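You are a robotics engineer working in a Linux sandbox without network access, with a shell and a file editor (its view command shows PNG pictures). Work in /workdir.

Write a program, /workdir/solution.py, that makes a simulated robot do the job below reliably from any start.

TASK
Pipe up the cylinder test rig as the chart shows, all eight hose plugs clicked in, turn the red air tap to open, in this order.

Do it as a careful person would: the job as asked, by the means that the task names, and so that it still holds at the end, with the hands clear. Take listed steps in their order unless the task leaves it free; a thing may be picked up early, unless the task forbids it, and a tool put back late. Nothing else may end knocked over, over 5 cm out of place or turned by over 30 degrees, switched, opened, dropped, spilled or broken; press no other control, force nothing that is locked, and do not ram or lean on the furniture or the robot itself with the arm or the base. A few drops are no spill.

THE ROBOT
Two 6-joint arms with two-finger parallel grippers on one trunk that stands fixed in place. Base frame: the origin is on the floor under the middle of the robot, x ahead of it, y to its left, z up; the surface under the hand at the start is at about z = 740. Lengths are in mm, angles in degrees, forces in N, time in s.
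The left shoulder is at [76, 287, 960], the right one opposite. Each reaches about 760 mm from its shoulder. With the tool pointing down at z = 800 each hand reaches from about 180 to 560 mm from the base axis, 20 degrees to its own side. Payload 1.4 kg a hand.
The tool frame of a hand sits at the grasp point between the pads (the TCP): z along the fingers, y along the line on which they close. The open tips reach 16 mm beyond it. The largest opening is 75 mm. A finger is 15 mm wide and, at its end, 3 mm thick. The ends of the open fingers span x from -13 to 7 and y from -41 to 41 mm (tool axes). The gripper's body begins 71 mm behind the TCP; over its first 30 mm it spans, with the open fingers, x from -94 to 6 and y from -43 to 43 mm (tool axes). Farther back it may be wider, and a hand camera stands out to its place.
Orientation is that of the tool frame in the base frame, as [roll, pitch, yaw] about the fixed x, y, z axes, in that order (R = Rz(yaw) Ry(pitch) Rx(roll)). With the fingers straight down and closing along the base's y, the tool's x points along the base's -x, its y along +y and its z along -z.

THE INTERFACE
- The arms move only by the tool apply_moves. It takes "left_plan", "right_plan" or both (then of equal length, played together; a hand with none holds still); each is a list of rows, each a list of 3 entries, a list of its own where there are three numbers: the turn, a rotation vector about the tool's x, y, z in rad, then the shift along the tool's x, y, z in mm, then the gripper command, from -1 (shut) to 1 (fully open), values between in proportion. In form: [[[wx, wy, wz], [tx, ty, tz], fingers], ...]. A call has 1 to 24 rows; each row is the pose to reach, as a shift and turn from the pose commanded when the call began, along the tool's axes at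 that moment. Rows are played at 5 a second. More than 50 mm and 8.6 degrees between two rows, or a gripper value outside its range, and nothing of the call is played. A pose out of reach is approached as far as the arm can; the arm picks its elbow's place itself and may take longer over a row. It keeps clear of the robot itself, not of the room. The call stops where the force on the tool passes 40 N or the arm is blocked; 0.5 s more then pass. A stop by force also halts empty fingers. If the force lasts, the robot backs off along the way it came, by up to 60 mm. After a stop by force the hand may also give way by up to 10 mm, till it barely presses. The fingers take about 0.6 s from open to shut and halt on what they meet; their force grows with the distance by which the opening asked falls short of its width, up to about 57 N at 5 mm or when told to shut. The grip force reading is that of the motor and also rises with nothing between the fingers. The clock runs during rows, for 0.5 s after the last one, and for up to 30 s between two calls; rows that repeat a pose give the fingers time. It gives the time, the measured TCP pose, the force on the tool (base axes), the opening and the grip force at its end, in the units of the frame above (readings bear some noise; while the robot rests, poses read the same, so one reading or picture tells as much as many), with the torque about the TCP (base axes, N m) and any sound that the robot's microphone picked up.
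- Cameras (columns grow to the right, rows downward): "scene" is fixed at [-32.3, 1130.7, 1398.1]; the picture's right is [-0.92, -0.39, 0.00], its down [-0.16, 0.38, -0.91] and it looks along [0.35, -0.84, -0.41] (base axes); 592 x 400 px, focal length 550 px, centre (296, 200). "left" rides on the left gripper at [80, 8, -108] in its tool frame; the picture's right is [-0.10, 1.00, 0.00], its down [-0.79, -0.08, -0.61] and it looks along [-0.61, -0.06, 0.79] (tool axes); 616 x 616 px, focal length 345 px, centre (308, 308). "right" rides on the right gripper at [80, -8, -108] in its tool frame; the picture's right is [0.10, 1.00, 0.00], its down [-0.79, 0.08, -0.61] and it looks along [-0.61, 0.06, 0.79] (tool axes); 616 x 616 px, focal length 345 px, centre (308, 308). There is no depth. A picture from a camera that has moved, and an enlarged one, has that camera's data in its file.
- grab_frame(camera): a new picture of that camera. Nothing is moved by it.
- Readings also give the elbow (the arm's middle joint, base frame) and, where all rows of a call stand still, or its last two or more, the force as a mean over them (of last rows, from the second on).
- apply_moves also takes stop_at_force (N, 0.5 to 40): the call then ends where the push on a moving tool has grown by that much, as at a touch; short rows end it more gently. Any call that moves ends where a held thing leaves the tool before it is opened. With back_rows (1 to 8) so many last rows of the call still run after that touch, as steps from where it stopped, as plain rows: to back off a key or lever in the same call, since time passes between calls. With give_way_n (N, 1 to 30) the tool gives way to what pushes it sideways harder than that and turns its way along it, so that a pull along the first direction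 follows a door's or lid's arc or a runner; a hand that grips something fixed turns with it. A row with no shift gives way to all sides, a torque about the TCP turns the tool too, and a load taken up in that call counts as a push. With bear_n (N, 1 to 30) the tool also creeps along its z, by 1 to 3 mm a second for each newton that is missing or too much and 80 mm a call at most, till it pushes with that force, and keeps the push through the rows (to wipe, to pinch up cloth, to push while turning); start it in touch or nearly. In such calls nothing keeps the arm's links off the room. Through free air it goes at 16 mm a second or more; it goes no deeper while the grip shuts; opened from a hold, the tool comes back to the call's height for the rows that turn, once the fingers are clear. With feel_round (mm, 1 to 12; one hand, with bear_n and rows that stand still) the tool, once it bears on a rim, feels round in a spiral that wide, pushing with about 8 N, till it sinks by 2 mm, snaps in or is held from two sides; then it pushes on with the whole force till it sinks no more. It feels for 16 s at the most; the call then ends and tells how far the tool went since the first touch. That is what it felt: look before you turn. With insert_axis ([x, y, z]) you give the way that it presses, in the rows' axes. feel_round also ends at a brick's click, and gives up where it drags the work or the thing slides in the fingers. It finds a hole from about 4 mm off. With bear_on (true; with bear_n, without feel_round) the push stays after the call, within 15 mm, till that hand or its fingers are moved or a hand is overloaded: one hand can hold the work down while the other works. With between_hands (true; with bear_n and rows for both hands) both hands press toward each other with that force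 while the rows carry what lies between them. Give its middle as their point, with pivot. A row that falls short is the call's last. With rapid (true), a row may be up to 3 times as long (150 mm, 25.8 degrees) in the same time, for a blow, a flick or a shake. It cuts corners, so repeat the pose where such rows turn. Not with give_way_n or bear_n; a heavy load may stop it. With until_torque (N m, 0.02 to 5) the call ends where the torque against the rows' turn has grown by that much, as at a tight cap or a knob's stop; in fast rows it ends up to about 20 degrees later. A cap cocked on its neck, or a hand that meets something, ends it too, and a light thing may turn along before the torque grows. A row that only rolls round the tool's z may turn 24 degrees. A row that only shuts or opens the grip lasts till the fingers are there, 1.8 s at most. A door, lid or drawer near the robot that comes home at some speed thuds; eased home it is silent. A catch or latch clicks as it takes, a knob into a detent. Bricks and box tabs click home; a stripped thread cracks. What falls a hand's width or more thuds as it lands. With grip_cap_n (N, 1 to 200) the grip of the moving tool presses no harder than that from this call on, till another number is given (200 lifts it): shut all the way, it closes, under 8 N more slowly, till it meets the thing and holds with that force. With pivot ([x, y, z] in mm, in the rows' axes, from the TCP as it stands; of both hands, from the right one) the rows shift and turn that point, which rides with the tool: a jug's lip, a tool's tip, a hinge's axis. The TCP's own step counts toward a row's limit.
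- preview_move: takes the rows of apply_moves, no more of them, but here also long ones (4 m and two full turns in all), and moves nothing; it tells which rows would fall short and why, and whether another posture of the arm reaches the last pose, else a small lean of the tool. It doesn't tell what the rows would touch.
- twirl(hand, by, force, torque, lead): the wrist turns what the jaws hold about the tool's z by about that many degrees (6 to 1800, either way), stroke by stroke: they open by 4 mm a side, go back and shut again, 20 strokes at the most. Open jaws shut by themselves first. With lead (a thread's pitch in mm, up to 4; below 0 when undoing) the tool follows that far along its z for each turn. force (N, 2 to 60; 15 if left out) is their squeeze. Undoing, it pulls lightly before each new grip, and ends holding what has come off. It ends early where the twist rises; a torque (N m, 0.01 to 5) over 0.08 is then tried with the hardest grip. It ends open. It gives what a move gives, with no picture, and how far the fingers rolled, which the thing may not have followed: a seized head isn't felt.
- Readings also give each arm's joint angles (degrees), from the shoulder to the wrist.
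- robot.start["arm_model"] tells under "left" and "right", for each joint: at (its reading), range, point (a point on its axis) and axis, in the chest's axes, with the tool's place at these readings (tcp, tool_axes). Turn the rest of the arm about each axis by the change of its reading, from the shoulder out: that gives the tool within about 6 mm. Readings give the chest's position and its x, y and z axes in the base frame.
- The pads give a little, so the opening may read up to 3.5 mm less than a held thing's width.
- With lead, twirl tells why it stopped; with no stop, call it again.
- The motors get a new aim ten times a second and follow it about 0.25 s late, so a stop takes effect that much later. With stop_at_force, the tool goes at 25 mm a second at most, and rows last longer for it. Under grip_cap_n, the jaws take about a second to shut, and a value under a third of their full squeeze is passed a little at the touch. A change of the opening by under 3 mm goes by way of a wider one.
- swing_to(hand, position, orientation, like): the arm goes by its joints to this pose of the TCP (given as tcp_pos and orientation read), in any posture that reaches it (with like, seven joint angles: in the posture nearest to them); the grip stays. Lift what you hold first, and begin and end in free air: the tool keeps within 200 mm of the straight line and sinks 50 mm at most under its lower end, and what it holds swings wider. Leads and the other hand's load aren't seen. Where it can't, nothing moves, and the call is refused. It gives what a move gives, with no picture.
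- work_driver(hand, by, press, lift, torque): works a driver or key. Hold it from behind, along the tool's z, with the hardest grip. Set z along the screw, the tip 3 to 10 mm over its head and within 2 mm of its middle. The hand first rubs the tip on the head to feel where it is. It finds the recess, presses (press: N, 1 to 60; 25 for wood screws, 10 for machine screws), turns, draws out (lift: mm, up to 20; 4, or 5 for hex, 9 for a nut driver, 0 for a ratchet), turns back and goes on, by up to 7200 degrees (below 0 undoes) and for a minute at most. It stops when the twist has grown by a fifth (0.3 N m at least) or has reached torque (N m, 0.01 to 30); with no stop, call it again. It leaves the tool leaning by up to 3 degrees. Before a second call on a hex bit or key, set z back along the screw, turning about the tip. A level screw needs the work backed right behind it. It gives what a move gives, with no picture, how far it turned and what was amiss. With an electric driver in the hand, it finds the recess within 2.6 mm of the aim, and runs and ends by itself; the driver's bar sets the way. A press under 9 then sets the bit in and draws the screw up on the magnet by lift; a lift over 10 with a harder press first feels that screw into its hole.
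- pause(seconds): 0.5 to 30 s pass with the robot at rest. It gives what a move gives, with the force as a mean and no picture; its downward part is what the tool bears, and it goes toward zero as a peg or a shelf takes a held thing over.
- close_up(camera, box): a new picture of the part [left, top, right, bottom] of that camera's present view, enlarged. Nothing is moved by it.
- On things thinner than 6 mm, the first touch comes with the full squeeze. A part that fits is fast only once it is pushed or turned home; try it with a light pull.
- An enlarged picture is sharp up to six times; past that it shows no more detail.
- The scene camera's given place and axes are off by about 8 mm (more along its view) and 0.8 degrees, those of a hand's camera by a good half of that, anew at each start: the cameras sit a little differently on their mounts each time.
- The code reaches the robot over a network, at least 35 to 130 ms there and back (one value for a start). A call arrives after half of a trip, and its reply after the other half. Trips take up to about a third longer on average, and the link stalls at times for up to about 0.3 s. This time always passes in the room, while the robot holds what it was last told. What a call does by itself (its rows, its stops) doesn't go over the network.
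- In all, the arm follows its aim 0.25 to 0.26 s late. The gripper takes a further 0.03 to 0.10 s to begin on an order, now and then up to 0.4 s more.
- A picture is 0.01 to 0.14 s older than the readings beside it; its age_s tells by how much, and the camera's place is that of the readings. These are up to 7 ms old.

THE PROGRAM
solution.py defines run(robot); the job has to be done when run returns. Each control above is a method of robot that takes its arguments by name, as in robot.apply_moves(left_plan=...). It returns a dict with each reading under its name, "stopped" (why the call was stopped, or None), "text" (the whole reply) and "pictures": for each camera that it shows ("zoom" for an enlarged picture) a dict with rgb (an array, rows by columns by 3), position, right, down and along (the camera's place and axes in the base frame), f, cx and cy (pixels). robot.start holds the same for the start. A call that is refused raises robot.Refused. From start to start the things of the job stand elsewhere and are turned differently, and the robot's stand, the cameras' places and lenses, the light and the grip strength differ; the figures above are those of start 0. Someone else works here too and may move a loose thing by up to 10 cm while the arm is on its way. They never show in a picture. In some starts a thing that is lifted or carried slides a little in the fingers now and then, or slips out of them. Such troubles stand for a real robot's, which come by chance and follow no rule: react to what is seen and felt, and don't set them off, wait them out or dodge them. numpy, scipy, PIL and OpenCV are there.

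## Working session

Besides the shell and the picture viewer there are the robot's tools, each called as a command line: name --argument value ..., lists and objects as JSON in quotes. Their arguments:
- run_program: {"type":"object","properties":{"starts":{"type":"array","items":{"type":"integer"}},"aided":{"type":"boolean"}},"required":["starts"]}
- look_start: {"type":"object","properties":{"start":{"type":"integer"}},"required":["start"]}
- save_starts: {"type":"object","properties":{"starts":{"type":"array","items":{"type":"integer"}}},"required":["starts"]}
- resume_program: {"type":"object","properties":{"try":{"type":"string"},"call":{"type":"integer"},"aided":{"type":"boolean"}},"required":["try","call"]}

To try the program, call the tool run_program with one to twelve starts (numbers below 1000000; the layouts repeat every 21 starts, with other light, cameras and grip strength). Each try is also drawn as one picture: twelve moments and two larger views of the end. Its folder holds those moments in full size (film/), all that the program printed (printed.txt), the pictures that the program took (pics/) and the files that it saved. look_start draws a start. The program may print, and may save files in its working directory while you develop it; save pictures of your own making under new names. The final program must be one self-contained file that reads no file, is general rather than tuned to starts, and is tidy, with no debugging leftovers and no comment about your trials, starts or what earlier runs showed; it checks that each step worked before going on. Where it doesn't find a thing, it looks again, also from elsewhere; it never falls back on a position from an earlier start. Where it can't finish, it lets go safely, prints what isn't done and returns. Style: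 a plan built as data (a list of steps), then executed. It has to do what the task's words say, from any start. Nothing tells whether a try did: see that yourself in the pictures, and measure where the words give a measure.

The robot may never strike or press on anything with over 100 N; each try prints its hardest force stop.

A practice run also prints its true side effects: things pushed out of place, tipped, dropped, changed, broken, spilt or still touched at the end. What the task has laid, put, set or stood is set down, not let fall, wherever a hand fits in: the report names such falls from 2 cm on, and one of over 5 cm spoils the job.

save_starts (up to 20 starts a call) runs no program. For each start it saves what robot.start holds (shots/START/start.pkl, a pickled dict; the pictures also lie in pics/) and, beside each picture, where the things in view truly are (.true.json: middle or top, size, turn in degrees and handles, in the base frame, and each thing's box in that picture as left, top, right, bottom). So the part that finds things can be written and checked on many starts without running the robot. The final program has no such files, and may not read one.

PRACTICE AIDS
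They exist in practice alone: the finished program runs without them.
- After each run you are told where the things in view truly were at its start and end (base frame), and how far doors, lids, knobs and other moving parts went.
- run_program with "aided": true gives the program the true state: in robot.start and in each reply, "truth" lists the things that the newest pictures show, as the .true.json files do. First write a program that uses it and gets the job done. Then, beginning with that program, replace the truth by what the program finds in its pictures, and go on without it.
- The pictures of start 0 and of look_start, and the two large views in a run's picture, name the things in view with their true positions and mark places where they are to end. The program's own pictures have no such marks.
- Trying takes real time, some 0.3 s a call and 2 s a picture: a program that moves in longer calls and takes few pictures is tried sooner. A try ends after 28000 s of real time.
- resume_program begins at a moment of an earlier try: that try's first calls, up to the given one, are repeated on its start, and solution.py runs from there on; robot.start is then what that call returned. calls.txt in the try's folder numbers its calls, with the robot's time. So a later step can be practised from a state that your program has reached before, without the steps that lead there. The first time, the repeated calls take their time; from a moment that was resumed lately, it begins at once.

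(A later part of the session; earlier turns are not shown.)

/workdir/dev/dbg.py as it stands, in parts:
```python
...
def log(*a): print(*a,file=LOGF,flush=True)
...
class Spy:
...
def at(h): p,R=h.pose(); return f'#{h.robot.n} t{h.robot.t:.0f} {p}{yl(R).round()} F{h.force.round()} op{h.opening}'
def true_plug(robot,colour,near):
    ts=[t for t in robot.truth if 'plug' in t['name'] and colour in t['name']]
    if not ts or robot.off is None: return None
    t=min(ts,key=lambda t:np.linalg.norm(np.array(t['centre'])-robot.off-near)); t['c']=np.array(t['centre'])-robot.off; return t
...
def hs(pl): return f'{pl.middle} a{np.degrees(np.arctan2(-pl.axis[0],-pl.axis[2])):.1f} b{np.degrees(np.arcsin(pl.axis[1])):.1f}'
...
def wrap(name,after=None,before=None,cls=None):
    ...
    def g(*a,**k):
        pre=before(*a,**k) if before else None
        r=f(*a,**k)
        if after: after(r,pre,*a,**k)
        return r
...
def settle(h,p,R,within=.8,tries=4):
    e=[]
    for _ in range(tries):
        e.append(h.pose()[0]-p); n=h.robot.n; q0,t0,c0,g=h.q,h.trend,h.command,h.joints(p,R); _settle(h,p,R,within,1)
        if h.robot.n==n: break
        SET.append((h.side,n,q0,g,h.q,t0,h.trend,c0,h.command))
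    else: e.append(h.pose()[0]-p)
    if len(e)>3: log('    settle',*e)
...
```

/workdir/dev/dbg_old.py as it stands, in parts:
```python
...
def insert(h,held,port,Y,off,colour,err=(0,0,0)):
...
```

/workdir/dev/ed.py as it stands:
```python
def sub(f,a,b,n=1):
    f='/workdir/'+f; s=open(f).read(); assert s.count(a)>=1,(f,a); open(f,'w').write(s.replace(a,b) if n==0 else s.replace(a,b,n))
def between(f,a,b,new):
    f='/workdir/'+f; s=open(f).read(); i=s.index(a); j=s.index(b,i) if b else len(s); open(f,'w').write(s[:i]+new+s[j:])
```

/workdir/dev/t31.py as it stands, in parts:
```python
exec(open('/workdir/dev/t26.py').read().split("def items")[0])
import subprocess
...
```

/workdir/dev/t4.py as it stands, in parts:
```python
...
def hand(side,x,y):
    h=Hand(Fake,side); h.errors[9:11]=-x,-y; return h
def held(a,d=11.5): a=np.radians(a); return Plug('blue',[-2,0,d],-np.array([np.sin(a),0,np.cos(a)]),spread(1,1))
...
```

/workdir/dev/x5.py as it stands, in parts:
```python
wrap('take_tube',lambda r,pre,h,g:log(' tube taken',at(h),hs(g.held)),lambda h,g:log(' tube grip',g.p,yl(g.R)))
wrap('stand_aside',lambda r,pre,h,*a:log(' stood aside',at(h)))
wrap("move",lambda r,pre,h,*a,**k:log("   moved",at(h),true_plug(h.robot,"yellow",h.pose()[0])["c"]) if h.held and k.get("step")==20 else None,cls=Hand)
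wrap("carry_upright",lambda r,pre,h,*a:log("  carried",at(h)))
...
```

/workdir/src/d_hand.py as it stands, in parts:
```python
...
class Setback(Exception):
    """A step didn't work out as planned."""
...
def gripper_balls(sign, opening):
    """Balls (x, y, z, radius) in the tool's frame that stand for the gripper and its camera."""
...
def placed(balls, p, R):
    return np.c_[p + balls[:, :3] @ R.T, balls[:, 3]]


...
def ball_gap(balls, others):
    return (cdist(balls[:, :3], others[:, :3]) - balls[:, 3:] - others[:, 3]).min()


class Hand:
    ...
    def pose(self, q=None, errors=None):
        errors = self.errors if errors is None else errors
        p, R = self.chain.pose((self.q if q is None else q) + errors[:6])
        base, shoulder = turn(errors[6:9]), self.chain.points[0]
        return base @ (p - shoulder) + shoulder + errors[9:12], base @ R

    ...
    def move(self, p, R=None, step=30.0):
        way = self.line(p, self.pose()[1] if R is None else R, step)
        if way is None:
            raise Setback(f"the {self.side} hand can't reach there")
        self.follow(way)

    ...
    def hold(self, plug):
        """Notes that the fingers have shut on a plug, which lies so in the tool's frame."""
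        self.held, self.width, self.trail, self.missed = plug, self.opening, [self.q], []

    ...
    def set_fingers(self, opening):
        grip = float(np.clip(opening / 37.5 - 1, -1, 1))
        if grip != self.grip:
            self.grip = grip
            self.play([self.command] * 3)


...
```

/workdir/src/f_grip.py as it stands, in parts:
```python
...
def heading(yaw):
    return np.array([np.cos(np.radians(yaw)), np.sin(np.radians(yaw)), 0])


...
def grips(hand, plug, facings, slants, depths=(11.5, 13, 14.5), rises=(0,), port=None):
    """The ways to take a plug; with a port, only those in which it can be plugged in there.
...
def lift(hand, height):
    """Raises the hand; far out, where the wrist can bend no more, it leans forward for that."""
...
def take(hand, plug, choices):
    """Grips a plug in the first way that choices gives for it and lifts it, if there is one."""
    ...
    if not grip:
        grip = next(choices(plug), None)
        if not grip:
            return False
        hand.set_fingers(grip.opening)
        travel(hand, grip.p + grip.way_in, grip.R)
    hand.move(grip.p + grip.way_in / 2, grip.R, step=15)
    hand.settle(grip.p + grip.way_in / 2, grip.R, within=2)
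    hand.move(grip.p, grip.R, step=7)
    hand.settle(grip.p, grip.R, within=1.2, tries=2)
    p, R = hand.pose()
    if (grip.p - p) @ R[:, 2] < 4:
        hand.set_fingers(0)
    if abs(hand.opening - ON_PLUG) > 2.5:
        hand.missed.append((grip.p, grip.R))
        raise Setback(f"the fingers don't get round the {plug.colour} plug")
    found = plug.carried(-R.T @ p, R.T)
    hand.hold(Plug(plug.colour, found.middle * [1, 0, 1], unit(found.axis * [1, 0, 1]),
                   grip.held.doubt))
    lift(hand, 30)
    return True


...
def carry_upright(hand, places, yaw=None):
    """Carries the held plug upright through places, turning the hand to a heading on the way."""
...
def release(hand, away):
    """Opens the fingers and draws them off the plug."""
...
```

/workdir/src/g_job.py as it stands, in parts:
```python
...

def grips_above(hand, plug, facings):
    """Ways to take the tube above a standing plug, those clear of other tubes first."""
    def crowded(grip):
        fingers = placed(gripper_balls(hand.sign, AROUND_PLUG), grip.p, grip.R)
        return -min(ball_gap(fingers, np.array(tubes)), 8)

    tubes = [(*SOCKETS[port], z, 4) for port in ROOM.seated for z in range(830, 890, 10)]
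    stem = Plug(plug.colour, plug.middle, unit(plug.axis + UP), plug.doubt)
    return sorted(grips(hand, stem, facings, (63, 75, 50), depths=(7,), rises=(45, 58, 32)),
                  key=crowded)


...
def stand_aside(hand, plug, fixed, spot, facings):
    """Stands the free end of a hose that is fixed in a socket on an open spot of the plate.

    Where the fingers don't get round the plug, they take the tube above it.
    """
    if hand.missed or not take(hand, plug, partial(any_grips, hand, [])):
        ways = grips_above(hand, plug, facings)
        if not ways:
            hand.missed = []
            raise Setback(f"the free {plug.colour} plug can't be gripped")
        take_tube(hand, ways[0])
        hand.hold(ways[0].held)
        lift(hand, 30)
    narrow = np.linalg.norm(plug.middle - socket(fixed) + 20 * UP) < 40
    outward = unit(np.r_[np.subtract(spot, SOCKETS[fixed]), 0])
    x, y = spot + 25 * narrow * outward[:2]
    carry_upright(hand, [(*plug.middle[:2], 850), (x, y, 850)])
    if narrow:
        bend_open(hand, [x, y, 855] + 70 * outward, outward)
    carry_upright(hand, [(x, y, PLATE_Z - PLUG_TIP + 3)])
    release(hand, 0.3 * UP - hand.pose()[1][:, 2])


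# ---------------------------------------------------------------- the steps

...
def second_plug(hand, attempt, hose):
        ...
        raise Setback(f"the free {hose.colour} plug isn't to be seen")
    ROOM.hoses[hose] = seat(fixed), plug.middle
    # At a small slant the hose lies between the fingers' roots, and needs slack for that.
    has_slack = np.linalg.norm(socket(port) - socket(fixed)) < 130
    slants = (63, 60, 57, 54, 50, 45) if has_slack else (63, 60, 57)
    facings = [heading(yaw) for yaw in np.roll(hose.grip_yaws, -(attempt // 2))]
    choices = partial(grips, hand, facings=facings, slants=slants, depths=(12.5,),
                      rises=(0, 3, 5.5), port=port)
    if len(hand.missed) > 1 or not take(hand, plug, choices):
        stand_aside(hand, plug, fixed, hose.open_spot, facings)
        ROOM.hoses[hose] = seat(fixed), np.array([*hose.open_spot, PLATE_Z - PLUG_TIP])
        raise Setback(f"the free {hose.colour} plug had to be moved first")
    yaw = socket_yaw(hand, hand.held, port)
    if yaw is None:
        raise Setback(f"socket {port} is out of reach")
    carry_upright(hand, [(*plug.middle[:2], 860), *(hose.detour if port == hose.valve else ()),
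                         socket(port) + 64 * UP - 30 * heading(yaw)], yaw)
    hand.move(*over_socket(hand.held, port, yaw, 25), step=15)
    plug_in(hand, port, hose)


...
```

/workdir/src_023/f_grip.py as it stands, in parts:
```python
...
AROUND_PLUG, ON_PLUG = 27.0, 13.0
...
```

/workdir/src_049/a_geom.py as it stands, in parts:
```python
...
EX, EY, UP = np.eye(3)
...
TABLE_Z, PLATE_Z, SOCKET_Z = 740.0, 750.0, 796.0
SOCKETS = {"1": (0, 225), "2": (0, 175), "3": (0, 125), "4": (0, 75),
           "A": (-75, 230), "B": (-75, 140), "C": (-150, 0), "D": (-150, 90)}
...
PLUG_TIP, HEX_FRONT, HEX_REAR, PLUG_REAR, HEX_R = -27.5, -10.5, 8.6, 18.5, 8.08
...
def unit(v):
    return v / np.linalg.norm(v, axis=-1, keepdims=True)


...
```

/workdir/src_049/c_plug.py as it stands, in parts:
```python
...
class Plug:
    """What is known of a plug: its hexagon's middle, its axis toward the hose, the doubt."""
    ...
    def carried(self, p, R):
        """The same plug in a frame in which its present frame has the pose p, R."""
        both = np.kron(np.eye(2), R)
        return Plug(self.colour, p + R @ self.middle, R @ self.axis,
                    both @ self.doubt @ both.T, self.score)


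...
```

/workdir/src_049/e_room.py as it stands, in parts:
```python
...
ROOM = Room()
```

```bash
cd /workdir && cat src/a_geom.py src/d_hand.py
```

```text
"""Pipes up the cylinder test rig as its chart shows and then opens the air tap.

All places are given in the rig's own frame: the origin is on the floor under the tap's
pivot, x points to the chart, y to the left, z up (mm). Each hand learns from pictures of
the rig where it truly is in that frame.
"""
import itertools
from functools import lru_cache, partial
from typing import NamedTuple

import cv2
import numpy as np
from scipy.optimize import least_squares
from scipy.spatial.distance import cdist
from scipy.spatial.transform import Rotation

EX, EY, UP = np.eye(3)

# ---------------------------------------------------------------- the things of the job

TABLE_Z, PLATE_Z, SOCKET_Z = 740.0, 750.0, 796.0
SOCKETS = {"1": (0, 225), "2": (0, 175), "3": (0, 125), "4": (0, 75),
           "A": (-75, 230), "B": (-75, 140), "C": (-150, 0), "D": (-150, 90)}
# Headings from which a hand comes to each socket, in order of choice.
APPROACHES = {"A": (-65, -55, -75, -45), "2": (5, -5, 15, -15), "B": (42, 38, 34, 30, 22),
              "1": (-65, -55, -75, -45), "D": (58, 65, 50, 40), "3": (70, 65, 60, 55),
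              "C": (70, 60, 80, 50), "4": (90, 80, 70, 60)}
RIG_MIDDLE = np.array([-70.0, 110.0, 770.0])
TAP_HANDLE, TAP_OPEN = np.array([0.0, 0.0, 799.0]), -90

# A plug, measured from the middle of its hexagon toward the hose: its radius along the way,
# where it has round rims (and how many points stand for each), where its flanks are sampled.
PLUG_TIP, HEX_FRONT, HEX_REAR, PLUG_REAR, HEX_R = -27.5, -10.5, 8.6, 18.5, 8.08
PROFILE = np.array([(PLUG_TIP, 1.7), (-26.3, 3.0), (-14.51, 3.0), (-14.5, 6.85),
                    (HEX_REAR - 0.01, 7.0), (HEX_REAR, 5.9), (13.5, 5.9), (PLUG_REAR, 3.85)])
RIMS = ((PLUG_TIP, 8), (-26.3, 8), (-14.51, 8), (-14.5, 28), (PLUG_REAR, 10))
FLANKS = (-25.5, -24, -22.5, -17.5, -16.2, -13.7, -12.6, -11.5, 10.5, 12, 14, 15.2, 16.4, 17.6)
SEAT_DEPTH, HOSE_LENGTH, COLOURS = 13.0, 265.0, ("blue", "yellow")
# The fingers' opening to get round a plug, to do so in a tight spot, and while they hold it.
AROUND_PLUG, CLOSE_TO_PLUG, ON_PLUG = 27.0, 20.5, 13.0


# ---------------------------------------------------------------- geometry

def unit(v):
    return v / np.linalg.norm(v, axis=-1, keepdims=True)


def turn(vector):
    """The rotation matrix of a rotation vector."""
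    return cv2.Rodrigues(np.asarray(vector, float).reshape(3, 1))[0]


def turn_vector(matrix):
    return Rotation.from_matrix(matrix).as_rotvec()


def apart(p0, R0, p1, R1):
    """How far two poses are apart, in mm, counting a radian as 300 mm."""
    return max(np.linalg.norm(p1 - p0), 300 * np.linalg.norm(cv2.Rodrigues(R0.T @ R1)[0]))


def attitude(yaw, lean):
    """Tool axes for a heading and a lean of the fingers forward from straight down."""
    return turn(UP * np.radians(yaw)) @ turn(-EY * np.radians(lean)) @ np.diag([-1.0, 1, -1])


def socket(name):
    return np.array([*SOCKETS[name], SOCKET_Z], float)


def seat(name):
    """Where the middle of a plug is once it has clicked into a socket."""
    return socket(name) - (PLUG_TIP + SEAT_DEPTH) * UP


class Chain:
    """The six joints of an arm, as the robot itself reckons with them."""

    def __init__(self, model, chest):
        self.used = [i for i, axis in enumerate(model["axis"]) if np.any(axis)]
        self.at = np.array(model["at"])[self.used]
        self.low, self.high = np.array(model["range"])[self.used].T
        self.points = np.array(model["point"])[self.used] + chest
        self.axes = unit(np.array(model["axis"])[self.used])
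        self.tcp = np.array(model["tcp"]) + chest
        self.tool = turn(turn_vector(np.array(model["tool_axes"]).T))

    def links(self, q):
        """The tool's place and axes, and a point on and the axis of each joint."""
        R, t, points, axes = np.eye(3), np.zeros(3), [], []
        for point, axis, angle in zip(self.points, self.axes, np.radians(q - self.at)):
            points.append(R @ point + t)
            axes.append(R @ axis)
            R = R @ turn(axis * angle)
            t = points[-1] - R @ point
        return R @ self.tcp + t, R @ self.tool, np.array(points), np.array(axes)

    def pose(self, q):
        return self.links(q)[:2]

    def solve(self, p, R, q, limits=(-np.inf, np.inf), offsets=0.0):
        """Joint angles near q for a pose, and by about how many mm they miss it."""
        for _ in range(40):
            now, axes_now, points, axes = self.links(q + offsets)
            miss = np.r_[p - now, 200 * turn_vector(R @ axes_now.T)]
            if np.linalg.norm(miss) < 0.02:
                break
            J = np.r_[np.cross(axes, now - points).T, 200 * axes.T]
            step = np.degrees(np.linalg.solve(J.T @ J + 25 * np.eye(6), J.T @ miss))
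            q = np.clip(q + step * min(1, 20 / np.abs(step).max()), *limits)
        return q, np.linalg.norm(miss)


# ---------------------------------------------------------------- a hand and its camera

class Setback(Exception):
    """A step didn't work out as planned."""


def picture_axes(picture):
    return turn(turn_vector(np.array([picture[k] for k in ("right", "down", "along")]).T))


def find_fingertips(pictures):
    """The pixels of both open fingertips: the dark that stays while the background moves."""
    grey = np.max([blur(rgb.max(2), 0.6) for rgb in pictures], 0)[220:360, 160:460]
    grey = cv2.resize(grey, None, fx=4, fy=4, interpolation=cv2.INTER_CUBIC)
    dark = grey < 0.6 * np.percentile(grey, 8) + 0.4 * np.median(grey[:100])
    dark = cv2.morphologyEx(dark.astype(np.uint8), cv2.MORPH_OPEN, np.ones((5, 5)))
    count, labels, stats, _ = cv2.connectedComponentsWithStats(dark)
    tips = []
    for k in sorted(range(1, count), key=lambda k: -stats[k, cv2.CC_STAT_AREA])[:2]:
        top = stats[k, cv2.CC_STAT_TOP]
        column = np.nonzero(labels[top:top + 20] == k)[1].mean()
        tips.append(((column + 0.5) / 4 + 159.5, top / 4 + 219.5))
    return np.array(sorted(tips))


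@lru_cache
def gripper_balls(sign, opening):
    """Balls (x, y, z, radius) in the tool's frame that stand for the gripper and its camera."""
    fingers = []
    for z in (16, 8, -2, -10, -17, -26, -34, -38, -42, -46, -50, -55):
        back = np.interp(z, (-55, -34, -17, -2, 8, 16), (-98, -46, -32, -21, -11, -4))
        thick = 2 + 0.35 * (16 - z)
        rim = [(x, y) for x in (6, back) for y in np.linspace(1, thick, 2 + int(thick / 15))]
        rim += [(x, thick) for x in np.arange(back + 15, 0, 15 if z > -35 else 40)]
        fingers += [(x, side * (opening / 2 + y), z, 1) for x, y in rim for side in (-1, 1)]
    body = [(x, y, -76, 10) for x in range(-91, 0, 22) for y in range(-36, 37, 24)]
    wrist = [(-44, 0, z, 31) for z in range(-110, -200, -25)] + [(-44, 0, -230, 55)]
    camera = [(x, 0, -124, 6) for x in range(0, 70, 15)] + [(86, 8 * sign, -120, 18)]
    return np.array(fingers + body + wrist + camera, float)


def placed(balls, p, R):
    return np.c_[p + balls[:, :3] @ R.T, balls[:, 3]]


def box_gap(balls, boxes):
    """The least gap between balls and boxes (given by two corners), below 0 where they meet."""
    X = balls[:, None, :3]
    out = np.maximum(boxes[:, :3] - X, X - boxes[:, 3:])
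    gaps = np.linalg.norm(np.maximum(out, 0), axis=2) + np.minimum(out.max(2), 0)
    return (gaps - balls[:, 3:]).min()


def ball_gap(balls, others):
    return (cdist(balls[:, :3], others[:, :3]) - balls[:, 3:] - others[:, 3]).min()


class Hand:
    """An arm, moved in the rig's frame. Its errors are learned from pictures of the rig."""

    # Joint offsets, turn and shift of the shoulder, turn and shift of the camera.
    DOUBT = np.r_[[2.5] * 6, np.radians([1, 1, 5]), 300, 300, 6, np.radians([0.5] * 3), [4] * 3]
    # How far each joint trails its command, and over how long a way that builds up (degrees).
    PLAY = np.array([0.22, 0.55, 0.28, 0.27, 0.27, 0.22])
    ONSET = np.array([0.22, 0.14, 0.12, 0.4, 0.35, 0.25])
    # How stiffly each joint holds its command, in N m per radian.
    STIFFNESS = np.array([80.0, 80, 80, 10, 10, 10])
    # The most by which each gives under the weight and the pull of a hose (degrees).
    GIVE = np.array([2.0, 2.5, 2.5, 3.5, 3.5, 3.5])
    # The robot's own stand and shoulders, in its base frame.
    BODY = np.array([[-300, -450, 800, 152, 450, 850], [0, 255, 800, 112, 330, 985],
                     [0, -330, 800, 112, -255, 985]])

    def __init__(self, robot, side):
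        start = robot.start
        self.robot, self.side, self.sign = robot, side, 1 if side == "left" else -1
        self.chain = Chain(start["arm_model"][side], np.array(start["chest position"]))
        self.clicks = 0
        self.read(start)
        self.command, self.trend, self.slack, self.grip = self.q, np.zeros(6), self.PLAY, 1.0
        p, R = self.chain.pose(self.q)
        picture = start["pictures"][side]
        self.mount = R.T @ picture_axes(picture), R.T @ (picture["position"] - p)
        self.errors, self.sightings, self.fingertips = np.zeros(18), [], None
        self.gains = np.ones(3)
        self.hold(None)
        self.home = np.array([20.0 * self.sign, 20, 85, 50, 90, 0])

    def read(self, reply):
        value = lambda name: np.array(reply[f"{self.side}_{name}"], float)
        R = Rotation.from_euler("xyz", value("orientation"), degrees=True).as_matrix()
        self.q = self.chain.solve(value("tcp_pos"), R, value("joint angles")[self.chain.used])[0]
        self.opening, self.reply = float(value("opening")), reply
        self.clicks += "snap" in str(reply.get("heard"))

    # What the joint readings mean.

    def pose(self, q=None, errors=None):
        errors = self.errors if errors is None else errors
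        p, R = self.chain.pose((self.q if q is None else q) + errors[:6])
        base, shoulder = turn(errors[6:9]), self.chain.points[0]
        return base @ (p - shoulder) + shoulder + errors[9:12], base @ R

    def limits(self, margin):
        """The joints' ranges. A joint that is truly farther on than it reads stops earlier."""
        offsets = 1.5 * self.errors[:6]
        return (self.chain.low + margin - np.minimum(offsets, 0),
                self.chain.high - margin - np.maximum(offsets, 0))

    def joints(self, p, R, near=None, margin=1.0):
        """The joint readings at which the tool has a pose, or None if it can't have it."""
        base, shoulder = turn(self.errors[6:9]), self.chain.points[0]
        q, miss = self.chain.solve(base.T @ (p - shoulder - self.errors[9:12]) + shoulder,
                                   base.T @ R, self.q if near is None else near,
                                   self.limits(margin), self.errors[:6])
        return q if miss < 0.5 and self.body_gap(q) > margin - 2 else None

    def body_gap(self, q):
        """How much nearer to the robot's body the gripper may come than at these readings."""
        return box_gap(placed(gripper_balls(self.sign, 45), *self.chain.pose(q)), self.BODY) - 16

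    def stance(self, ahead, aside, height, lean):
        """The joint readings for a place before the robot, so far to the hand's own side."""
        place = np.array([ahead, self.sign * aside, height], float)
        return self.chain.solve(place, attitude(0, lean), self.home, self.limits(3))[0]

    def camera_on_tool(self, errors=None):
        errors = self.errors if errors is None else errors
        return turn(errors[12:15]) @ self.mount[0], self.mount[1] + errors[15:]

    def camera(self, q=None, errors=None):
        (p, R), (axes, place) = self.pose(q, errors), self.camera_on_tool(errors)
        return R @ axes, p + R @ place

    def misfit(self, sighting, errors=None):
        q, R, t, weight = sighting
        axes, place = self.camera(q, errors)
        return weight @ np.r_[cv2.Rodrigues(axes @ R.T)[0][:, 0], place - t]

    def learn(self):
        """Fits the errors to the sightings of the rig and the fingertips, leaving out strays."""
        def misses(scaled):
            errors = scaled * self.DOUBT
            parts = [scaled] + [self.misfit(sighting, errors) for sighting in self.sightings]
            if self.fingertips:
                picture, half, seen = self.fingertips
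                tips = np.array([[5.6, -half, 16], [5.6, half, 16]])
                off = View(picture, *self.camera_on_tool(errors)).pixels(tips) - seen
                parts += [off.mean(0) / 0.6, (off[1] - off[0]) / [1.5, 0.6]]
            return np.concatenate(parts)
        fit = least_squares(misses, self.errors / self.DOUBT, loss="soft_l1", f_scale=2,
                            max_nfev=12, ftol=1e-3)
        self.errors = fit.x * self.DOUBT
        misfits = [np.linalg.norm(self.misfit(sighting)) for sighting in self.sightings]
        if len(misfits) > 3 and max(misfits) > 12:
            del self.sightings[np.argmax(misfits)]
            self.learn()

    # Looking.

    def look(self):
        """A new picture, taken at rest. Where it shows the rig, the hand learns from it."""
        for _ in range(6):
            before = self.q
            self.read(self.robot.pause(seconds=0.5))
            if np.abs(self.q - before).max() < 0.3:
                break
        picture = self.robot.grab_frame(camera=self.side)["pictures"][self.side]
        view = View(picture, *self.camera())
        fitted, agreeing, information = RIG.fit(view, NEAR_REACHES, 0.4, 2.5)
        known = self.fingertips and agreeing >= 60
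        if not known:
            fitted, agreeing, information = RIG.search(view, 5, 10)
        if known or agreeing > 130:
            self.gains = RIG.white(fitted) if agreeing > 130 else self.gains
            self.sight(fitted, information)
            view.R, view.t = self.camera()
        view.rgb = view.rgb * self.gains.astype(np.float32)
        return view

    def sight(self, view, information):
        doubt = np.linalg.inv(information + 1e-6 * np.eye(6))
        doubt += np.diag([np.radians(0.12) ** 2] * 3 + [0.5 ** 2] * 3)
        weight = np.linalg.inv(np.linalg.cholesky(doubt))
        self.sightings = self.sightings[:8] + self.sightings[8:][-16:]
        self.sightings.append((self.q, view.R, view.t, weight))
        self.learn()

    def zoom(self, view, X, size):
        """An enlarged part of the present view, so many mm wide around a point."""
        half = int(np.clip(size / 2 * view.f / view.depth(X), 52, 300))
        u, v = (int(c) for c in np.clip(view.pixels(X), half, len(view.rgb) - half))
        reply = self.robot.close_up(camera=self.side, box=[u - half, v - half, u + half, v + half])
        near = View(reply["pictures"]["zoom"], view.R, view.t)
        near.rgb = near.rgb * self.gains.astype(np.float32)
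        return near

    # Moving.

    def play(self, commands):
        """Plays joint commands as rows; tells whether all of them ran."""
        ends = [self.command] + [np.clip(q, self.chain.low, self.chain.high) for q in commands]
        commands = [q for a, b in zip(ends, ends[1:]) for q in self.sweep(b, 40, a)]
        for first in range(0, len(commands), 24):
            batch = commands[first:first + 24]
            p0, R0 = self.chain.pose(self.command)
            rows = [[turn_vector(R0.T @ R).tolist(), (R0.T @ (p - p0)).tolist(), self.grip]
                    for p, R in map(self.chain.pose, batch)]
            try:
                self.read(self.robot.apply_moves(**{f"{self.side}_plan": rows}))
            except self.robot.Refused as refusal:
                raise Setback(f"a move was refused: {refusal}")
            self.command = batch[-1]
            if self.reply["stopped"] or "out of reach" in self.reply["text"]:
                self.command, self.trend = self.q, np.zeros(6)
                return False
        return True

    def lead(self):
        """By how much the commands lead the joints to bear the load, apart from their play."""
        return np.clip(self.command - self.q - self.trend * self.slack, -self.GIVE, self.GIVE)

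    def follow(self, way, rest=1):
        """Goes through joint readings, taking up each joint's play where it turns back."""
        lead, before, commands = self.lead(), self.q, []
        for q in way:
            change = np.where(np.abs(q - before) > 0.03, q - before, 0)
            self.trend, before = np.clip(self.trend + change / self.ONSET, -1, 1), q
            commands.append(q + lead + self.trend * self.slack)
        self.trail += way if self.held else []
        if not self.play(commands + commands[-1:] * rest):
            raise Setback(self.reply["stopped"] or f"the {self.side} hand fell short")
        if self.held and not self.has_plug():
            raise Setback(f"the {self.held.colour} plug has slipped out of the fingers")

    def line(self, p, R, step=30.0, begin=None):
        """Joint readings along a straight way to a pose, or None if it leaves the reach."""
        q = self.q if begin is None else begin
        p0, R0 = self.pose(q)
        by = turn_vector(R0.T @ R)
        count = int(apart(p0, R0, p, R) / step) + 1
        way = []
        for part in np.arange(1, count + 1) / count:
            q = self.joints(p0 + part * (p - p0), R0 @ turn(part * by), q)
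            if q is None:
                return None
            way.append(q)
        return way

    def sweep(self, goal, step=30.0, begin=None):
        """Joint readings along the way on which all joints turn evenly to the goal."""
        q = self.q if begin is None else begin
        pieces = 1 + int(np.abs(goal - q).max() / 10)
        poses = [self.chain.pose(q + part * (goal - q)) for part in np.linspace(0, 1, pieces + 1)]
        longest = max(apart(*a, *b) for a, b in zip(poses, poses[1:]))
        count = int(pieces * longest / step) + 1
        return [q + part * (goal - q) for part in np.arange(1, count + 1) / count]

    def move(self, p, R=None, step=30.0):
        way = self.line(p, self.pose()[1] if R is None else R, step)
        if way is None:
            raise Setback(f"the {self.side} hand can't reach there")
        self.follow(way)

    def settle(self, p, R, within=0.8, tries=4):
        """Nudges the tool till it reads a pose closely, and learns the joints' play there."""
        goal = self.joints(p, R)
        for _ in range(0 if goal is None else tries):
            (now, axes), trend = self.pose(), self.trend
            off = np.linalg.norm(p - now) + 40 * np.linalg.norm(turn_vector(R @ axes.T))
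            if off < within + 0.4:
                break
            self.follow([self.q + 0.8 * (goal - self.q)])
            change = self.trend - trend
            self.slack = np.clip(self.slack - (self.q - goal) * change / (change ** 2 + 1.5),
                                 0.2 * self.PLAY, 1.6 * self.PLAY)

    def spring(self, point, force, torque=np.zeros(3)):
        """By how much the joints' commands must lead for a force at a point of the tool."""
        p, R, points, axes = self.chain.links(self.q + self.errors[:6])
        moments = np.cross(axes, p + R @ point - points) @ force / 1000 + axes @ torque
        return np.degrees(moments / self.STIFFNESS)

    def relax(self):
        """Takes back whatever the hand presses or pulls with."""
        self.play([self.q] * 2)
        self.trend = np.zeros(6)

    def hold(self, plug):
        """Notes that the fingers have shut on a plug, which lies so in the tool's frame."""
        self.held, self.width, self.trail, self.missed = plug, self.opening, [self.q], []

    def has_plug(self):
        return bool(self.held) and self.opening > 0.68 * self.width

    def set_fingers(self, opening):
        grip = float(np.clip(opening / 37.5 - 1, -1, 1))
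        if grip != self.grip:
            self.grip = grip
            self.play([self.command] * 3)


def viewpoint(hand, target, yaw, lean, distance, above=20):
    """The tool pose at which the camera sees a target so many degrees off its fingers' side."""
    R, angle = attitude(yaw, lean), np.radians(37.6 - above)
    way = np.array([-np.sin(angle), 0, np.cos(angle)])
    return target - R @ (distance * way + hand.mount[1]), R


def find_rig(hand):
    """Searches the table before the robot for the rig; tells whether it was found."""
    picture = hand.robot.grab_frame(camera=hand.side)["pictures"][hand.side]
    R, t = hand.camera(errors=np.zeros(18))
    best = None, 130, None
    for x, y in itertools.product((480, 580, 380), (-100, 0, -200, 100, -300)):
        best = max(best, RIG.search(View(picture, R, t - [x, y, 0]), 2, 40), key=lambda fit: fit[1])
        if best[1] > 200:
            break
    if best[0] is None:
        return False
    hand.errors[9:11] = (best[0].t - t)[:2]
    hand.sight(best[0], best[2])
    return True
```

```bash
cd /workdir && sed -n 1,60p src/b_view.py; sed -n 1,175p src/c_plug.py; cat dev/ed.py /tmp/t9.py
```

```text
# ---------------------------------------------------------------- pictures

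class View:
    """A picture with the place (t) and axes (R: right, down, along) of its camera."""

    def __init__(self, picture, R, t):
        self.picture, self.R, self.t = picture, R, t
        self.rgb, self.f = picture["rgb"], picture["f"]
        self.centre = np.array([picture["cx"], picture["cy"]]) - 0.5

    def moved(self, by):
        return View(self.picture, turn(by[:3]) @ self.R, self.t + by[3:])

    def depth(self, X):
        return (X - self.t) @ self.R[:, 2]

    def pixels(self, X):
        Y = (X - self.t) @ self.R
        return Y[..., :2] / np.maximum(Y[..., 2:], 1) * self.f + self.centre

    def ray(self, uv):
        flat = (uv - self.centre) / self.f
        return unit(np.concatenate([flat, np.ones_like(flat[..., :1])], -1) @ self.R.T)

    def at_height(self, uv, z):
        ray = self.ray(uv)
        return self.t + ray * (z - self.t[2]) / np.minimum(ray[..., 2:], -1e-3)

    def shows(self, uv, border=3):
        return ((uv > border) & (uv < np.array(self.rgb.shape[1::-1]) - 1 - border)).all(-1)

    def edge_normals(self, X, along, outward):
        """Where bits of edge lie in the picture, and their outward normals there."""
        uv = self.pixels(X)
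        normal = unit((self.pixels(X + 0.1 * along) - uv)[:, ::-1] * [-1, 1] + 1e-12)
        side = ((self.pixels(X + 0.1 * outward) - uv) * normal).sum(1)
        return uv, normal * np.where(side < 0, -1, 1)[:, None]


def edge_slopes(view, X, normal):
    """How many pixels along its normal an edge goes for each mm that its point moves."""
    Y = (X - view.t) @ view.R
    return np.c_[normal, -(normal * Y[:, :2]).sum(1) / Y[:, 2]] * view.f / Y[:, 2:] @ view.R.T


def blur(image, sigma):
    return cv2.GaussianBlur(image.astype(np.float32), (0, 0), sigma)


def sample(image, uv):
    grid = uv.reshape(-1, uv.shape[-2], 2).astype(np.float32)
    values = cv2.remap(image, grid, None, cv2.INTER_LINEAR, borderMode=cv2.BORDER_REPLICATE)
    return values.reshape(uv.shape[:-1] + image.shape[2:])


def find_edges(image, uv, normal, reach, least, step=0.5):
    """How far along each normal a grey picture falls, or a coloured one changes, most."""
    s = np.arange(-reach - 2 * step, reach + 2.1 * step, step)
    profile = sample(image, uv[:, None] + normal[:, None] * s[:, None])
    fall, s = profile[:, :-2] - profile[:, 2:], s[2:-2]
# ---------------------------------------------------------------- plugs in a picture

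def ramp(values, low, high):
    return np.clip((values - low) / (high - low), 0, 1).astype(np.float32)


def disc(radius):
    return cv2.getStructuringElement(cv2.MORPH_ELLIPSE, (2 * int(radius) + 1,) * 2)


def colour_maps(rgb, scale):
    """How much each pixel looks like brass, steel or a hose, at scale pixels per mm."""
    smooth = blur(rgb, max(0.6, 0.15 * scale))
    r, g, b = np.moveaxis(smooth, 2, 0)
    amber = 0.4 * r + 0.6 * g
    warmth = (amber - b) / (amber + b + 20)
    warm = ramp(warmth, 0.04, 0.15) * ramp(g / (r + 1), 0.45, 0.6)
    enclosed = cv2.morphologyEx(warm, cv2.MORPH_CLOSE, disc(min(4.5 * scale, 15)))
    warm = np.maximum(warm, enclosed * ramp(r, 170, 210))
    # In a bright picture the blue channel is at its limit, and a blue hose looks cyan.
    blue = np.maximum(ramp(-warmth, 0.25, 0.38), ramp(b, 215, 240) * ramp(g / (r + 1), 1.48, 1.8))
    return {"warm": warm, "brass": warm * (1 - 0.9 * ramp(warmth, 0.44, 0.58) * ramp(r, 90, 140)),
            "yellow": warm * ramp(warmth, 0.3, 0.46), "blue": blue,
            "steel": ramp(warmth, -0.25, -0.14) * ramp(r / (g + 1), 0.76, 0.9) * (1 - warm),
            "edges": np.dstack([12 * np.sqrt(smooth + 4), 100 * np.minimum(warmth, 0.3)])}


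class Plug:
    """What is known of a plug: its hexagon's middle, its axis toward the hose, the doubt."""

    def __init__(self, colour, middle, axis, doubt, score=0.0):
        self.colour, self.middle, self.axis = colour, np.asarray(middle, float), axis
        self.doubt, self.score = doubt, score

    def at(self, s):
        return self.middle + np.multiply.outer(s, self.axis)

    def changed(self, by, doubt):
        return Plug(self.colour, self.middle + by[:3], unit(self.axis + by[3:6]), doubt, self.score)

    def loosened(self, shift, degrees):
        return self.changed(np.zeros(6), self.doubt + spread(shift, degrees))

    def carried(self, p, R):
        """The same plug in a frame in which its present frame has the pose p, R."""
        both = np.kron(np.eye(2), R)
        return Plug(self.colour, p + R @ self.middle, R @ self.axis,
                    both @ self.doubt @ both.T, self.score)


def spread(shift, degrees):
    return np.diag(np.r_[np.ones(3) * shift, np.ones(3) * np.radians(degrees)] ** 2)


def grid(along, across, radius):
    return np.array([(s, w, max(radius ** 2 - w ** 2, 0) ** 0.5) for s in along for w in across])


# Patches on and around a plug (mm along, across, toward the eye), the map that they show or
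# don't show, and their weight.
PATCHES = [
    (grid((-12.5, -7, -1, 3, 6.5), (-5.3, -2, 2, 5.3), 7), "brass", True, 4.0),
    (grid((-11, -5, 1, 7), (-10, 10), 0), "warm", False, 1.5),
    (grid((-18.5, -22), (-5.5, 0, 5.5), 7), "warm", False, 1.5),
    (grid((-19, -21, -23, -25), (-1, 1), 3), "steel", True, 0.7),
    (grid((17, 21), (-7.5, 7.5), 0), "warm", False, 0.7),
    (grid((12, 14.5), (-2.5, 0, 2.5), 5.5), "hose", True, 2.0),
    (grid((18, 21, 24, 27), (0,), 3), "hose", True, 0.8),
]


def likeness(maps, view, colour, states):
    """From 0 to 1: how much the picture looks like plugs in these states (middle, axis)."""
    middle, axis = states[:, :3], states[:, 3:]
    side = unit(np.cross(axis, view.t - middle) + 1e-9)
    uv = view.pixels(middle)[:, None]
    ways = view.pixels(middle[:, None] + np.stack([axis, side, np.cross(side, axis)], 1)) - uv
    beyond = ways.copy()
    beyond[:, 2] *= np.sign((axis * (view.t - middle)).sum(1, keepdims=True))
    total = 0
    for points, name, wanted, weight in PATCHES:
        at = uv + points @ (ways if wanted else beyond)
        share = sample(maps[colour if name == "hose" else name], at).mean(1)
        total = total + weight * np.log(0.05 + 0.95 * (share if wanted else 1 - share))
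    return np.exp(total / sum(patch[3] for patch in PATCHES))


def search_near(maps, view, prior, uv):
    """The plug that the prior allows and that best matches the picture near a pixel."""
    random = np.random.default_rng(0)
    firm, mean = np.linalg.inv(prior.doubt), np.r_[prior.middle, prior.axis]
    near = np.linalg.inv(prior.doubt[:3, :3] + 9 * np.eye(3))
    ray = view.ray(uv)
    reach = ray @ near @ (prior.middle - view.t) / (ray @ near @ ray)
    spot = view.t + reach * ray
    if reach < 60 or (spot - prior.middle) @ near @ (spot - prior.middle) > 16:
        return None
    place = np.linalg.inv(firm[:3, :3] + (np.eye(3) - 0.999 * np.outer(ray, ray)) / 4)
    axes = unit(random.multivariate_normal(prior.axis, 2 * prior.doubt[3:, 3:], 1200))
    slides = random.uniform(-7, 7, (1200, 1)) * (np.trace(prior.doubt[:3, :3]) > 40)
    start = place @ (firm[:3, :3] @ (prior.middle - spot)) + spot
    states = np.c_[random.multivariate_normal(start, place, 1200) + slides * axes, axes]
    for _ in range(5):
        scores = likeness(maps, view, prior.colour, states)
        merit = scores - 0.004 * np.einsum("ni,ij,nj->n", states - mean, firm, states - mean)
        order = np.argsort(-merit)[:40]
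        best = states[order][states[order, 3:] @ states[order[0], 3:] > 0.6]
        states = random.multivariate_normal(best.mean(0), 1.5 * np.cov(best.T, ddof=0)
                                            + spread(0.4, 2.5), 300)
        states[:, 3:] = unit(states[:, 3:])
    return Plug(prior.colour, best[:, :3].mean(0), unit(best[:, 3:].mean(0)), prior.doubt,
                scores[order[0]])


def outline(plug, eye, roll, gripped):
    """The visible edges of a plug: points on them, their directions, which are the hexagon's."""
    side = unit(np.cross(plug.axis, eye - plug.middle))
    axes = np.array([side, np.cross(side, plug.axis), plug.axis])
    bits = []
    for s, count in RIMS:
        radius = PROFILE[np.abs(PROFILE[:, 0] - s).argmin(), 1]
        bits += [(radius * np.cos(a), radius * np.sin(a), s, -np.sin(a), np.cos(a), 0, 0)
                 for a in (np.arange(count) + 0.5) * 2 * np.pi / count]
    for s in FLANKS:
        radius, wider = np.interp([s, s + 0.1], *PROFILE.T)
        bits += [(sign * radius, 0, s, sign * (wider - radius), 0, 0.1, 0) for sign in (-1, 1)]
    corners = [HEX_R * np.array([np.cos(a), np.sin(a)]) for a in roll + np.arange(7) * np.pi / 3]
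    for a, b in zip(corners, corners[1:]):
        bits += [(*a, s, 0, 0, 1, 1) for s in (-9.5, -8, -4, 0, 4, 7.5)]
        bits += [(*(a + part * (b - a)), s, *(b - a), 0, 1)
                 for part in (0.14, 0.38, 0.62, 0.86) for s in (HEX_FRONT, HEX_REAR)]
    bits = np.array(bits)
    X, sight = bits[:, :3], unit(axes @ (eye - plug.middle) - bits[:, :3])
    passed = X + sight * np.array([0.5, 1.2, 2.5, 4, 6, 9, 12])[:, None, None]
    solid = np.interp(passed[..., 2], *PROFILE.T, left=0, right=0)
    seen = (np.hypot(passed[..., 0], passed[..., 1]) > solid - 0.15).all(0)
    seen &= ~((bits[:, 6] > 0) & (bits[:, 5] > 0) & (X[:, 1] < -0.5))
    seen &= np.linalg.norm(np.cross(unit(bits[:, 3:6]), sight), axis=1) > 0.5
    if gripped:
        seen &= (X[:, 2] < -7) | (np.abs(X[:, 0]) < 5.6)
    return plug.middle + X[seen] @ axes, unit(bits[seen, 3:6]) @ axes, bits[seen, 6]


def fit_outline(maps, view, prior, plug, roll, gripped, reaches):
    """Fits a plug's edges to a picture, beginning at plug; tells how well they then lie."""
    scale = view.f / view.depth(plug.middle)
    firm = np.diag([0.0] * 6 + [25.0])
    firm[:6, :6] = np.linalg.inv(prior.doubt)
    firm[3:6, 3:6] += 1e3 * np.outer(plug.axis, plug.axis)
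    aim = prior.axis if prior.axis.any() else unit(np.linalg.solve(firm[3:6, 3:6], plug.axis))
    for reach in reaches:
        X, along, angular = outline(plug, view.t, roll, gripped)
        uv, normal = view.edge_normals(X, along, along)
        misses, strength = find_edges(maps["edges"], uv, normal, max(reach * scale, 1.5), 2,
                                      max(0.5, 0.1 * scale))
        found = (strength > 0) & view.shows(uv)
        slope = edge_slopes(view, X, normal)
        twist = np.cross(X - plug.middle, slope)
        J = np.c_[slope, np.cross(twist, plug.axis), -angular * (twist @ plug.axis)][found]
        tolerance = max(0.2 * reach * scale, 0.35)
        step, information = robust_step(J, misses[found], tolerance, 2 * tolerance, firm,
                                        np.r_[prior.middle - plug.middle, aim - plug.axis, 0])
        plug, roll = plug.changed(step, np.linalg.inv(information + firm)[:6, :6]), roll + step[6]
    left_over = (misses[found] - J @ step) / (1.5 * tolerance)
    agreed = np.tanh(strength[found] / 8) / (1 + left_over ** 2)
    return agreed.sum() / len(X), plug, roll


def find_plugs(view, prior, distance, gripped=False):
    """The plugs in a view that agree with a prior, the likeliest first."""
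    scale = view.f / distance
    maps = colour_maps(view.rgb, scale)
    solid = (blur(maps["brass"], 0.9 * scale) > 0.5).astype(np.uint8)
    radius = cv2.distanceTransform(solid, cv2.DIST_L2, 5)
    rough, plugs = [], []
def sub(f,a,b,n=1):
    f='/workdir/'+f; s=open(f).read(); assert s.count(a)>=1,(f,a); open(f,'w').write(s.replace(a,b) if n==0 else s.replace(a,b,n))
def between(f,a,b,new):
    f='/workdir/'+f; s=open(f).read(); i=s.index(a); j=s.index(b,i) if b else len(s); open(f,'w').write(s[:i]+new+s[j:])
exec(open('/workdir/solution.py').read().split('# ---- dev helpers')[0])
import pickle
class R_: pass
S=pickle.load(open('/workdir/shots/125/start.pkl','rb')); r=R_(); r.start=S
h=Hand(r,'right'); h.errors[9:11]=-569,55; ROOM.seated=list('A2B1D'); hose=RIGHT_YELLOW
F=[heading(y) for y in hose.grip_yaws]
for tilt,az in ((0,0),(12,180),(12,0),(12,-90),(22,180),(15,-50),(15,-130)):
  print('tilt',tilt,az)
  for y in (105,95,85):
    row=[]
    for x in (-64,-61,-58):
        ax=unit(UP+np.tan(np.radians(tilt))*heading(az))
        g=next(grips(h,Plug('yellow',[x,y,777],ax,None),F,(63,60,57),depths=(12.5,),rises=(0,3,5.5,8),port='3'),None)
        row.append('         .' if g is None else '%3.0f/%2.0f/%3.1f'%(np.degrees(np.arctan2(g.facing[1],g.facing[0])),np.degrees(np.arccos(-g.held.axis[2])),np.linalg.norm(g.held.middle-[-2,0,12.5])))
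    print(str(y).rjust(4),*row)
```

```bash
cd /workdir && cat > /tmp/e1.py <<'EOF'
import sys; sys.path.insert(0,'/workdir/dev')
from ed import *
between('src/g_job.py','def grips_above(','# ---------------------------------------------------------------- the steps','''def take_along_tube(hand, plug, choices, hose):
    """Gets at a free plug that stands in a tight spot; tells whether there is a way to.

    The fingers carry it into the open by its tube, and there slide down to it.
    """
    def crowded(grip):
        fingers = placed(gripper_balls(hand.sign, AROUND_PLUG), grip.p, grip.R)
        return -min(ball_gap(fingers, np.array(tubes)), 8)

    tubes = [(*SOCKETS[port], z, 4) for port in ROOM.seated for z in range(830, 890, 10)]
    stem = Plug(plug.colour, plug.middle, unit(plug.axis + UP), plug.doubt)
    stood = Plug(plug.colour, [*hose.open_spot, PLATE_Z - PLUG_TIP], UP, plug.doubt)
    high = min(grips(hand, stem, map(heading, hose.grip_yaws), (63, 75, 50), depths=(7,),
                     rises=(45, 58, 32)), key=crowded, default=None)
    low = next(choices(stood, facings=[heading(hose.grip_yaws[0])], depths=(8, 10, 12.5)), None)
    if plug.axis[2] < 0.75 or not high or not low:
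        return False
    take_tube(hand, high)
    hand.hold(high.held)
    lift(hand, 30)
    carry_upright(hand, [(*plug.middle[:2], 850), (*hose.open_spot, 850), stood.middle],
                  hose.grip_yaws[0])
    hand.held = None
    ROOM.hoses[hose] = ROOM.hoses[hose][0], stood.middle
    hand.set_fingers(AROUND_PLUG)
    hand.move(low.p, low.R, step=7)
    shut_on_plug(hand, stood, low)
    return True


def stand_aside(hand, plug, spot):
    """Stands the free end of a hose on an open spot of the rig's plate."""
    if not take(hand, plug, partial(any_grips, hand, [])):
        raise Setback(f"the free {plug.colour} plug can't be gripped")
    carry_upright(hand, ((*plug.middle[:2], 850), (*spot, 850), (*spot, PLATE_Z - PLUG_TIP + 3)))
    release(hand, 0.3 * UP - hand.pose()[1][:, 2])


''')
sub('src/g_job.py','''    if len(hand.missed) > 1 or not take(hand, plug, choices):
        stand_aside(hand, plug, fixed, hose.open_spot, facings)
''','''    if not (len(hand.missed) != 2 and take(hand, plug, choices)
            or attempt % 3 < 2 and take_along_tube(hand, plug, choices, hose)):
        stand_aside(hand, plug, hose.open_spot)
''')
sub('src/g_job.py','''    carry_upright(hand, [(*plug.middle[:2], 860), *(hose.detour if port == hose.valve else ()),
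''','''    here = hand.held.carried(*hand.pose()).middle
    carry_upright(hand, [(*here[:2], 860), *(hose.detour if port == hose.valve else ()),
''')
sub('src/f_grip.py','''    hand.move(grip.p, grip.R, step=7)
    hand.settle(grip.p, grip.R, within=1.2, tries=2)
''','''    hand.move(grip.p, grip.R, step=7)
    shut_on_plug(hand, plug, grip)
    return True


def shut_on_plug(hand, plug, grip):
    """Shuts the fingers, which are round a plug, and lifts it."""
    hand.settle(grip.p, grip.R, within=1.2, tries=2)
''')
sub('src/f_grip.py','''    lift(hand, 30)
    return True


def take_tube''','''    lift(hand, 30)


def take_tube''')
sub('dev/x5.py',"wrap('stand_aside'","wrap('shut_on_plug',lambda r,pre,h,p,g:log(' shut on plug',at(h),hs(h.held),true_plug(h.robot,p.colour,h.pose()[0])['c']),lambda h,p,g:log(' before shut',at(h),g.p,true_plug(h.robot,p.colour,h.pose()[0])['c']))\nwrap('stand_aside'")
sub('dev/x5.py',"wrap(\"move\"","0 and wrap(\"move\"")
EOF
python3 /tmp/e1.py && ./mk.sh dev/x5.py && grep -n "def true_plug" -A14 dev/dbg.py
```

```text
30:def true_plug(robot,colour,near):
31-    ts=[t for t in robot.truth if 'plug' in t['name'] and colour in t['name']]
32-    if not ts or robot.off is None: return None
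33-    t=min(ts,key=lambda t:np.linalg.norm(np.array(t['centre'])-robot.off-near)); t['c']=np.array(t['centre'])-robot.off; return t
34-def vs(robot,pl):
35-    t=true_plug(robot,pl.colour,pl.middle)
36-    s=f'{pl.at(-4.5)} az{np.degrees(np.arctan2(pl.axis[1],pl.axis[0])):.0f} t{angle_between(pl.axis,UP):.0f} s{pl.score:.2f}'
37-    return s+(f" d{pl.at(-4.5)-t['c']} Ty{t['yaw']:.0f}t{t['tilt']}" if t else '')
38-def hs(pl): return f'{pl.middle} a{np.degrees(np.arctan2(-pl.axis[0],-pl.axis[2])):.1f} b{np.degrees(np.arcsin(pl.axis[1])):.1f}'
39-def scene(robot,box=(120,100,470,400)): return robot.close_up(camera='scene',box=list(box))
40-def wrap(name,after=None,before=None,cls=None):
41-    f=getattr(cls,name) if cls else globals()[name]
42-    @functools.wraps(f)
43-    def g(*a,**k):
44-        pre=before(*a,**k) if before else None
```

resume_program --try "052_start125" --call 314 --aided true

```text
start 125: the program ran to its end; ended at 614 s after 126 calls; force stops 0; side effects: none; picture: runs/057_start125/film.png
truly, at the start (base frame, mm): yellow air hose middle [546.0, 352.0, 744.0]; yellow hose plug middle [465.0, 404.0, 748.0], turned 74.0 degrees; yellow hose plug middle [451.0, 352.0, 748.0], turned 74.0 degrees; blue air hose middle [437.0, 276.0, 744.0]; blue hose plug middle [345.0, 298.0, 748.0], turned 93.0 degrees; blue hose plug middle [347.0, 244.0, 748.0], turned 93.0 degrees; yellow air hose middle [446.0, -184.0, 744.0]; yellow hose plug middle [376.0, -129.0, 748.0], turned 58.0 degrees; yellow hose plug middle [348.0, -174.0, 748.0], turned 58.0 degrees; blue air hose middle [587.0, -212.0, 744.0]; blue hose plug middle [492.0, -224.0, 748.0], turned 114.0 degrees; blue hose plug middle [514.0, -273.0, 748.0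], turned 113.0 degrees; red air tap middle [566.0, -55.0, 796.0], turned to 0.0 degrees (shut 0.0, open -90.0); valve bonnet middle [381.0, -422.0, 767.0], turned 90.0 degrees; valve bonnet middle [444.0, -419.0, 767.0], turned 85.0 degrees
truly, at the end (base frame, mm): yellow air hose middle [539.0, 125.0, 895.0]; yellow hose plug middle [569.0, 170.0, 806.0], turned 25.0 degrees; yellow hose plug middle [494.0, 85.0, 806.0], turned 131.0 degrees; blue air hose middle [540.0, 148.0, 895.0]; blue hose plug middle [495.0, 175.0, 807.0], turned 28.0 degrees; blue hose plug middle [569.0, 120.0, 806.0], turned 92.0 degrees; yellow air hose middle [442.0, 29.0, 877.0]; yellow hose plug middle [419.0, 35.0, 806.0], turned 147.0 degrees; yellow hose plug middle [447.0, 27.0, 771.0], turned 149.0 degrees; blue air hose middle [465.0, -294.0, 744.0]; blue hose plug middle [375.0, -238.0, 748.0], turned 76.0 degrees; red air tap middle [566.0, -55.0, 796.0], turned to 0.0 degrees (shut 0.0, open -90.0); piping chart middle [734.0, 60.0, 873.0], turned -88.0 degrees; blue t-shirt middle [318.0, 653.0, 766.0], its own corners (two of the hem, then the upper outer ends) [[429.0, 600.0, 742.0], [307.0, 577.0, 742.0], [411.0, 723.0, 751.0], [405.0, 525.0, 741.0]], the middle of its top edge [217.0, 619.0, 743.0], 17% lying open; valve bonnet middle [504.0, -422.0, 767.0], turned 92.0 degrees; valve bonnet middle [568.0, -420.0, 767.0], turned 83.0 degrees
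truly, parts that move: red air tap turns from 0 (shut) to -90 (open) degrees: 0 at the start, 0 to 0 on the way, 0 at the end
yellow hose into 3: the fingers don't get round the yellow plug
yellow hose into 3: the fingers don't get round the yellow plug
yellow hose into 3: the free yellow plug can't be gripped
yellow hose into 3: the fingers don't get round the yellow plug
```

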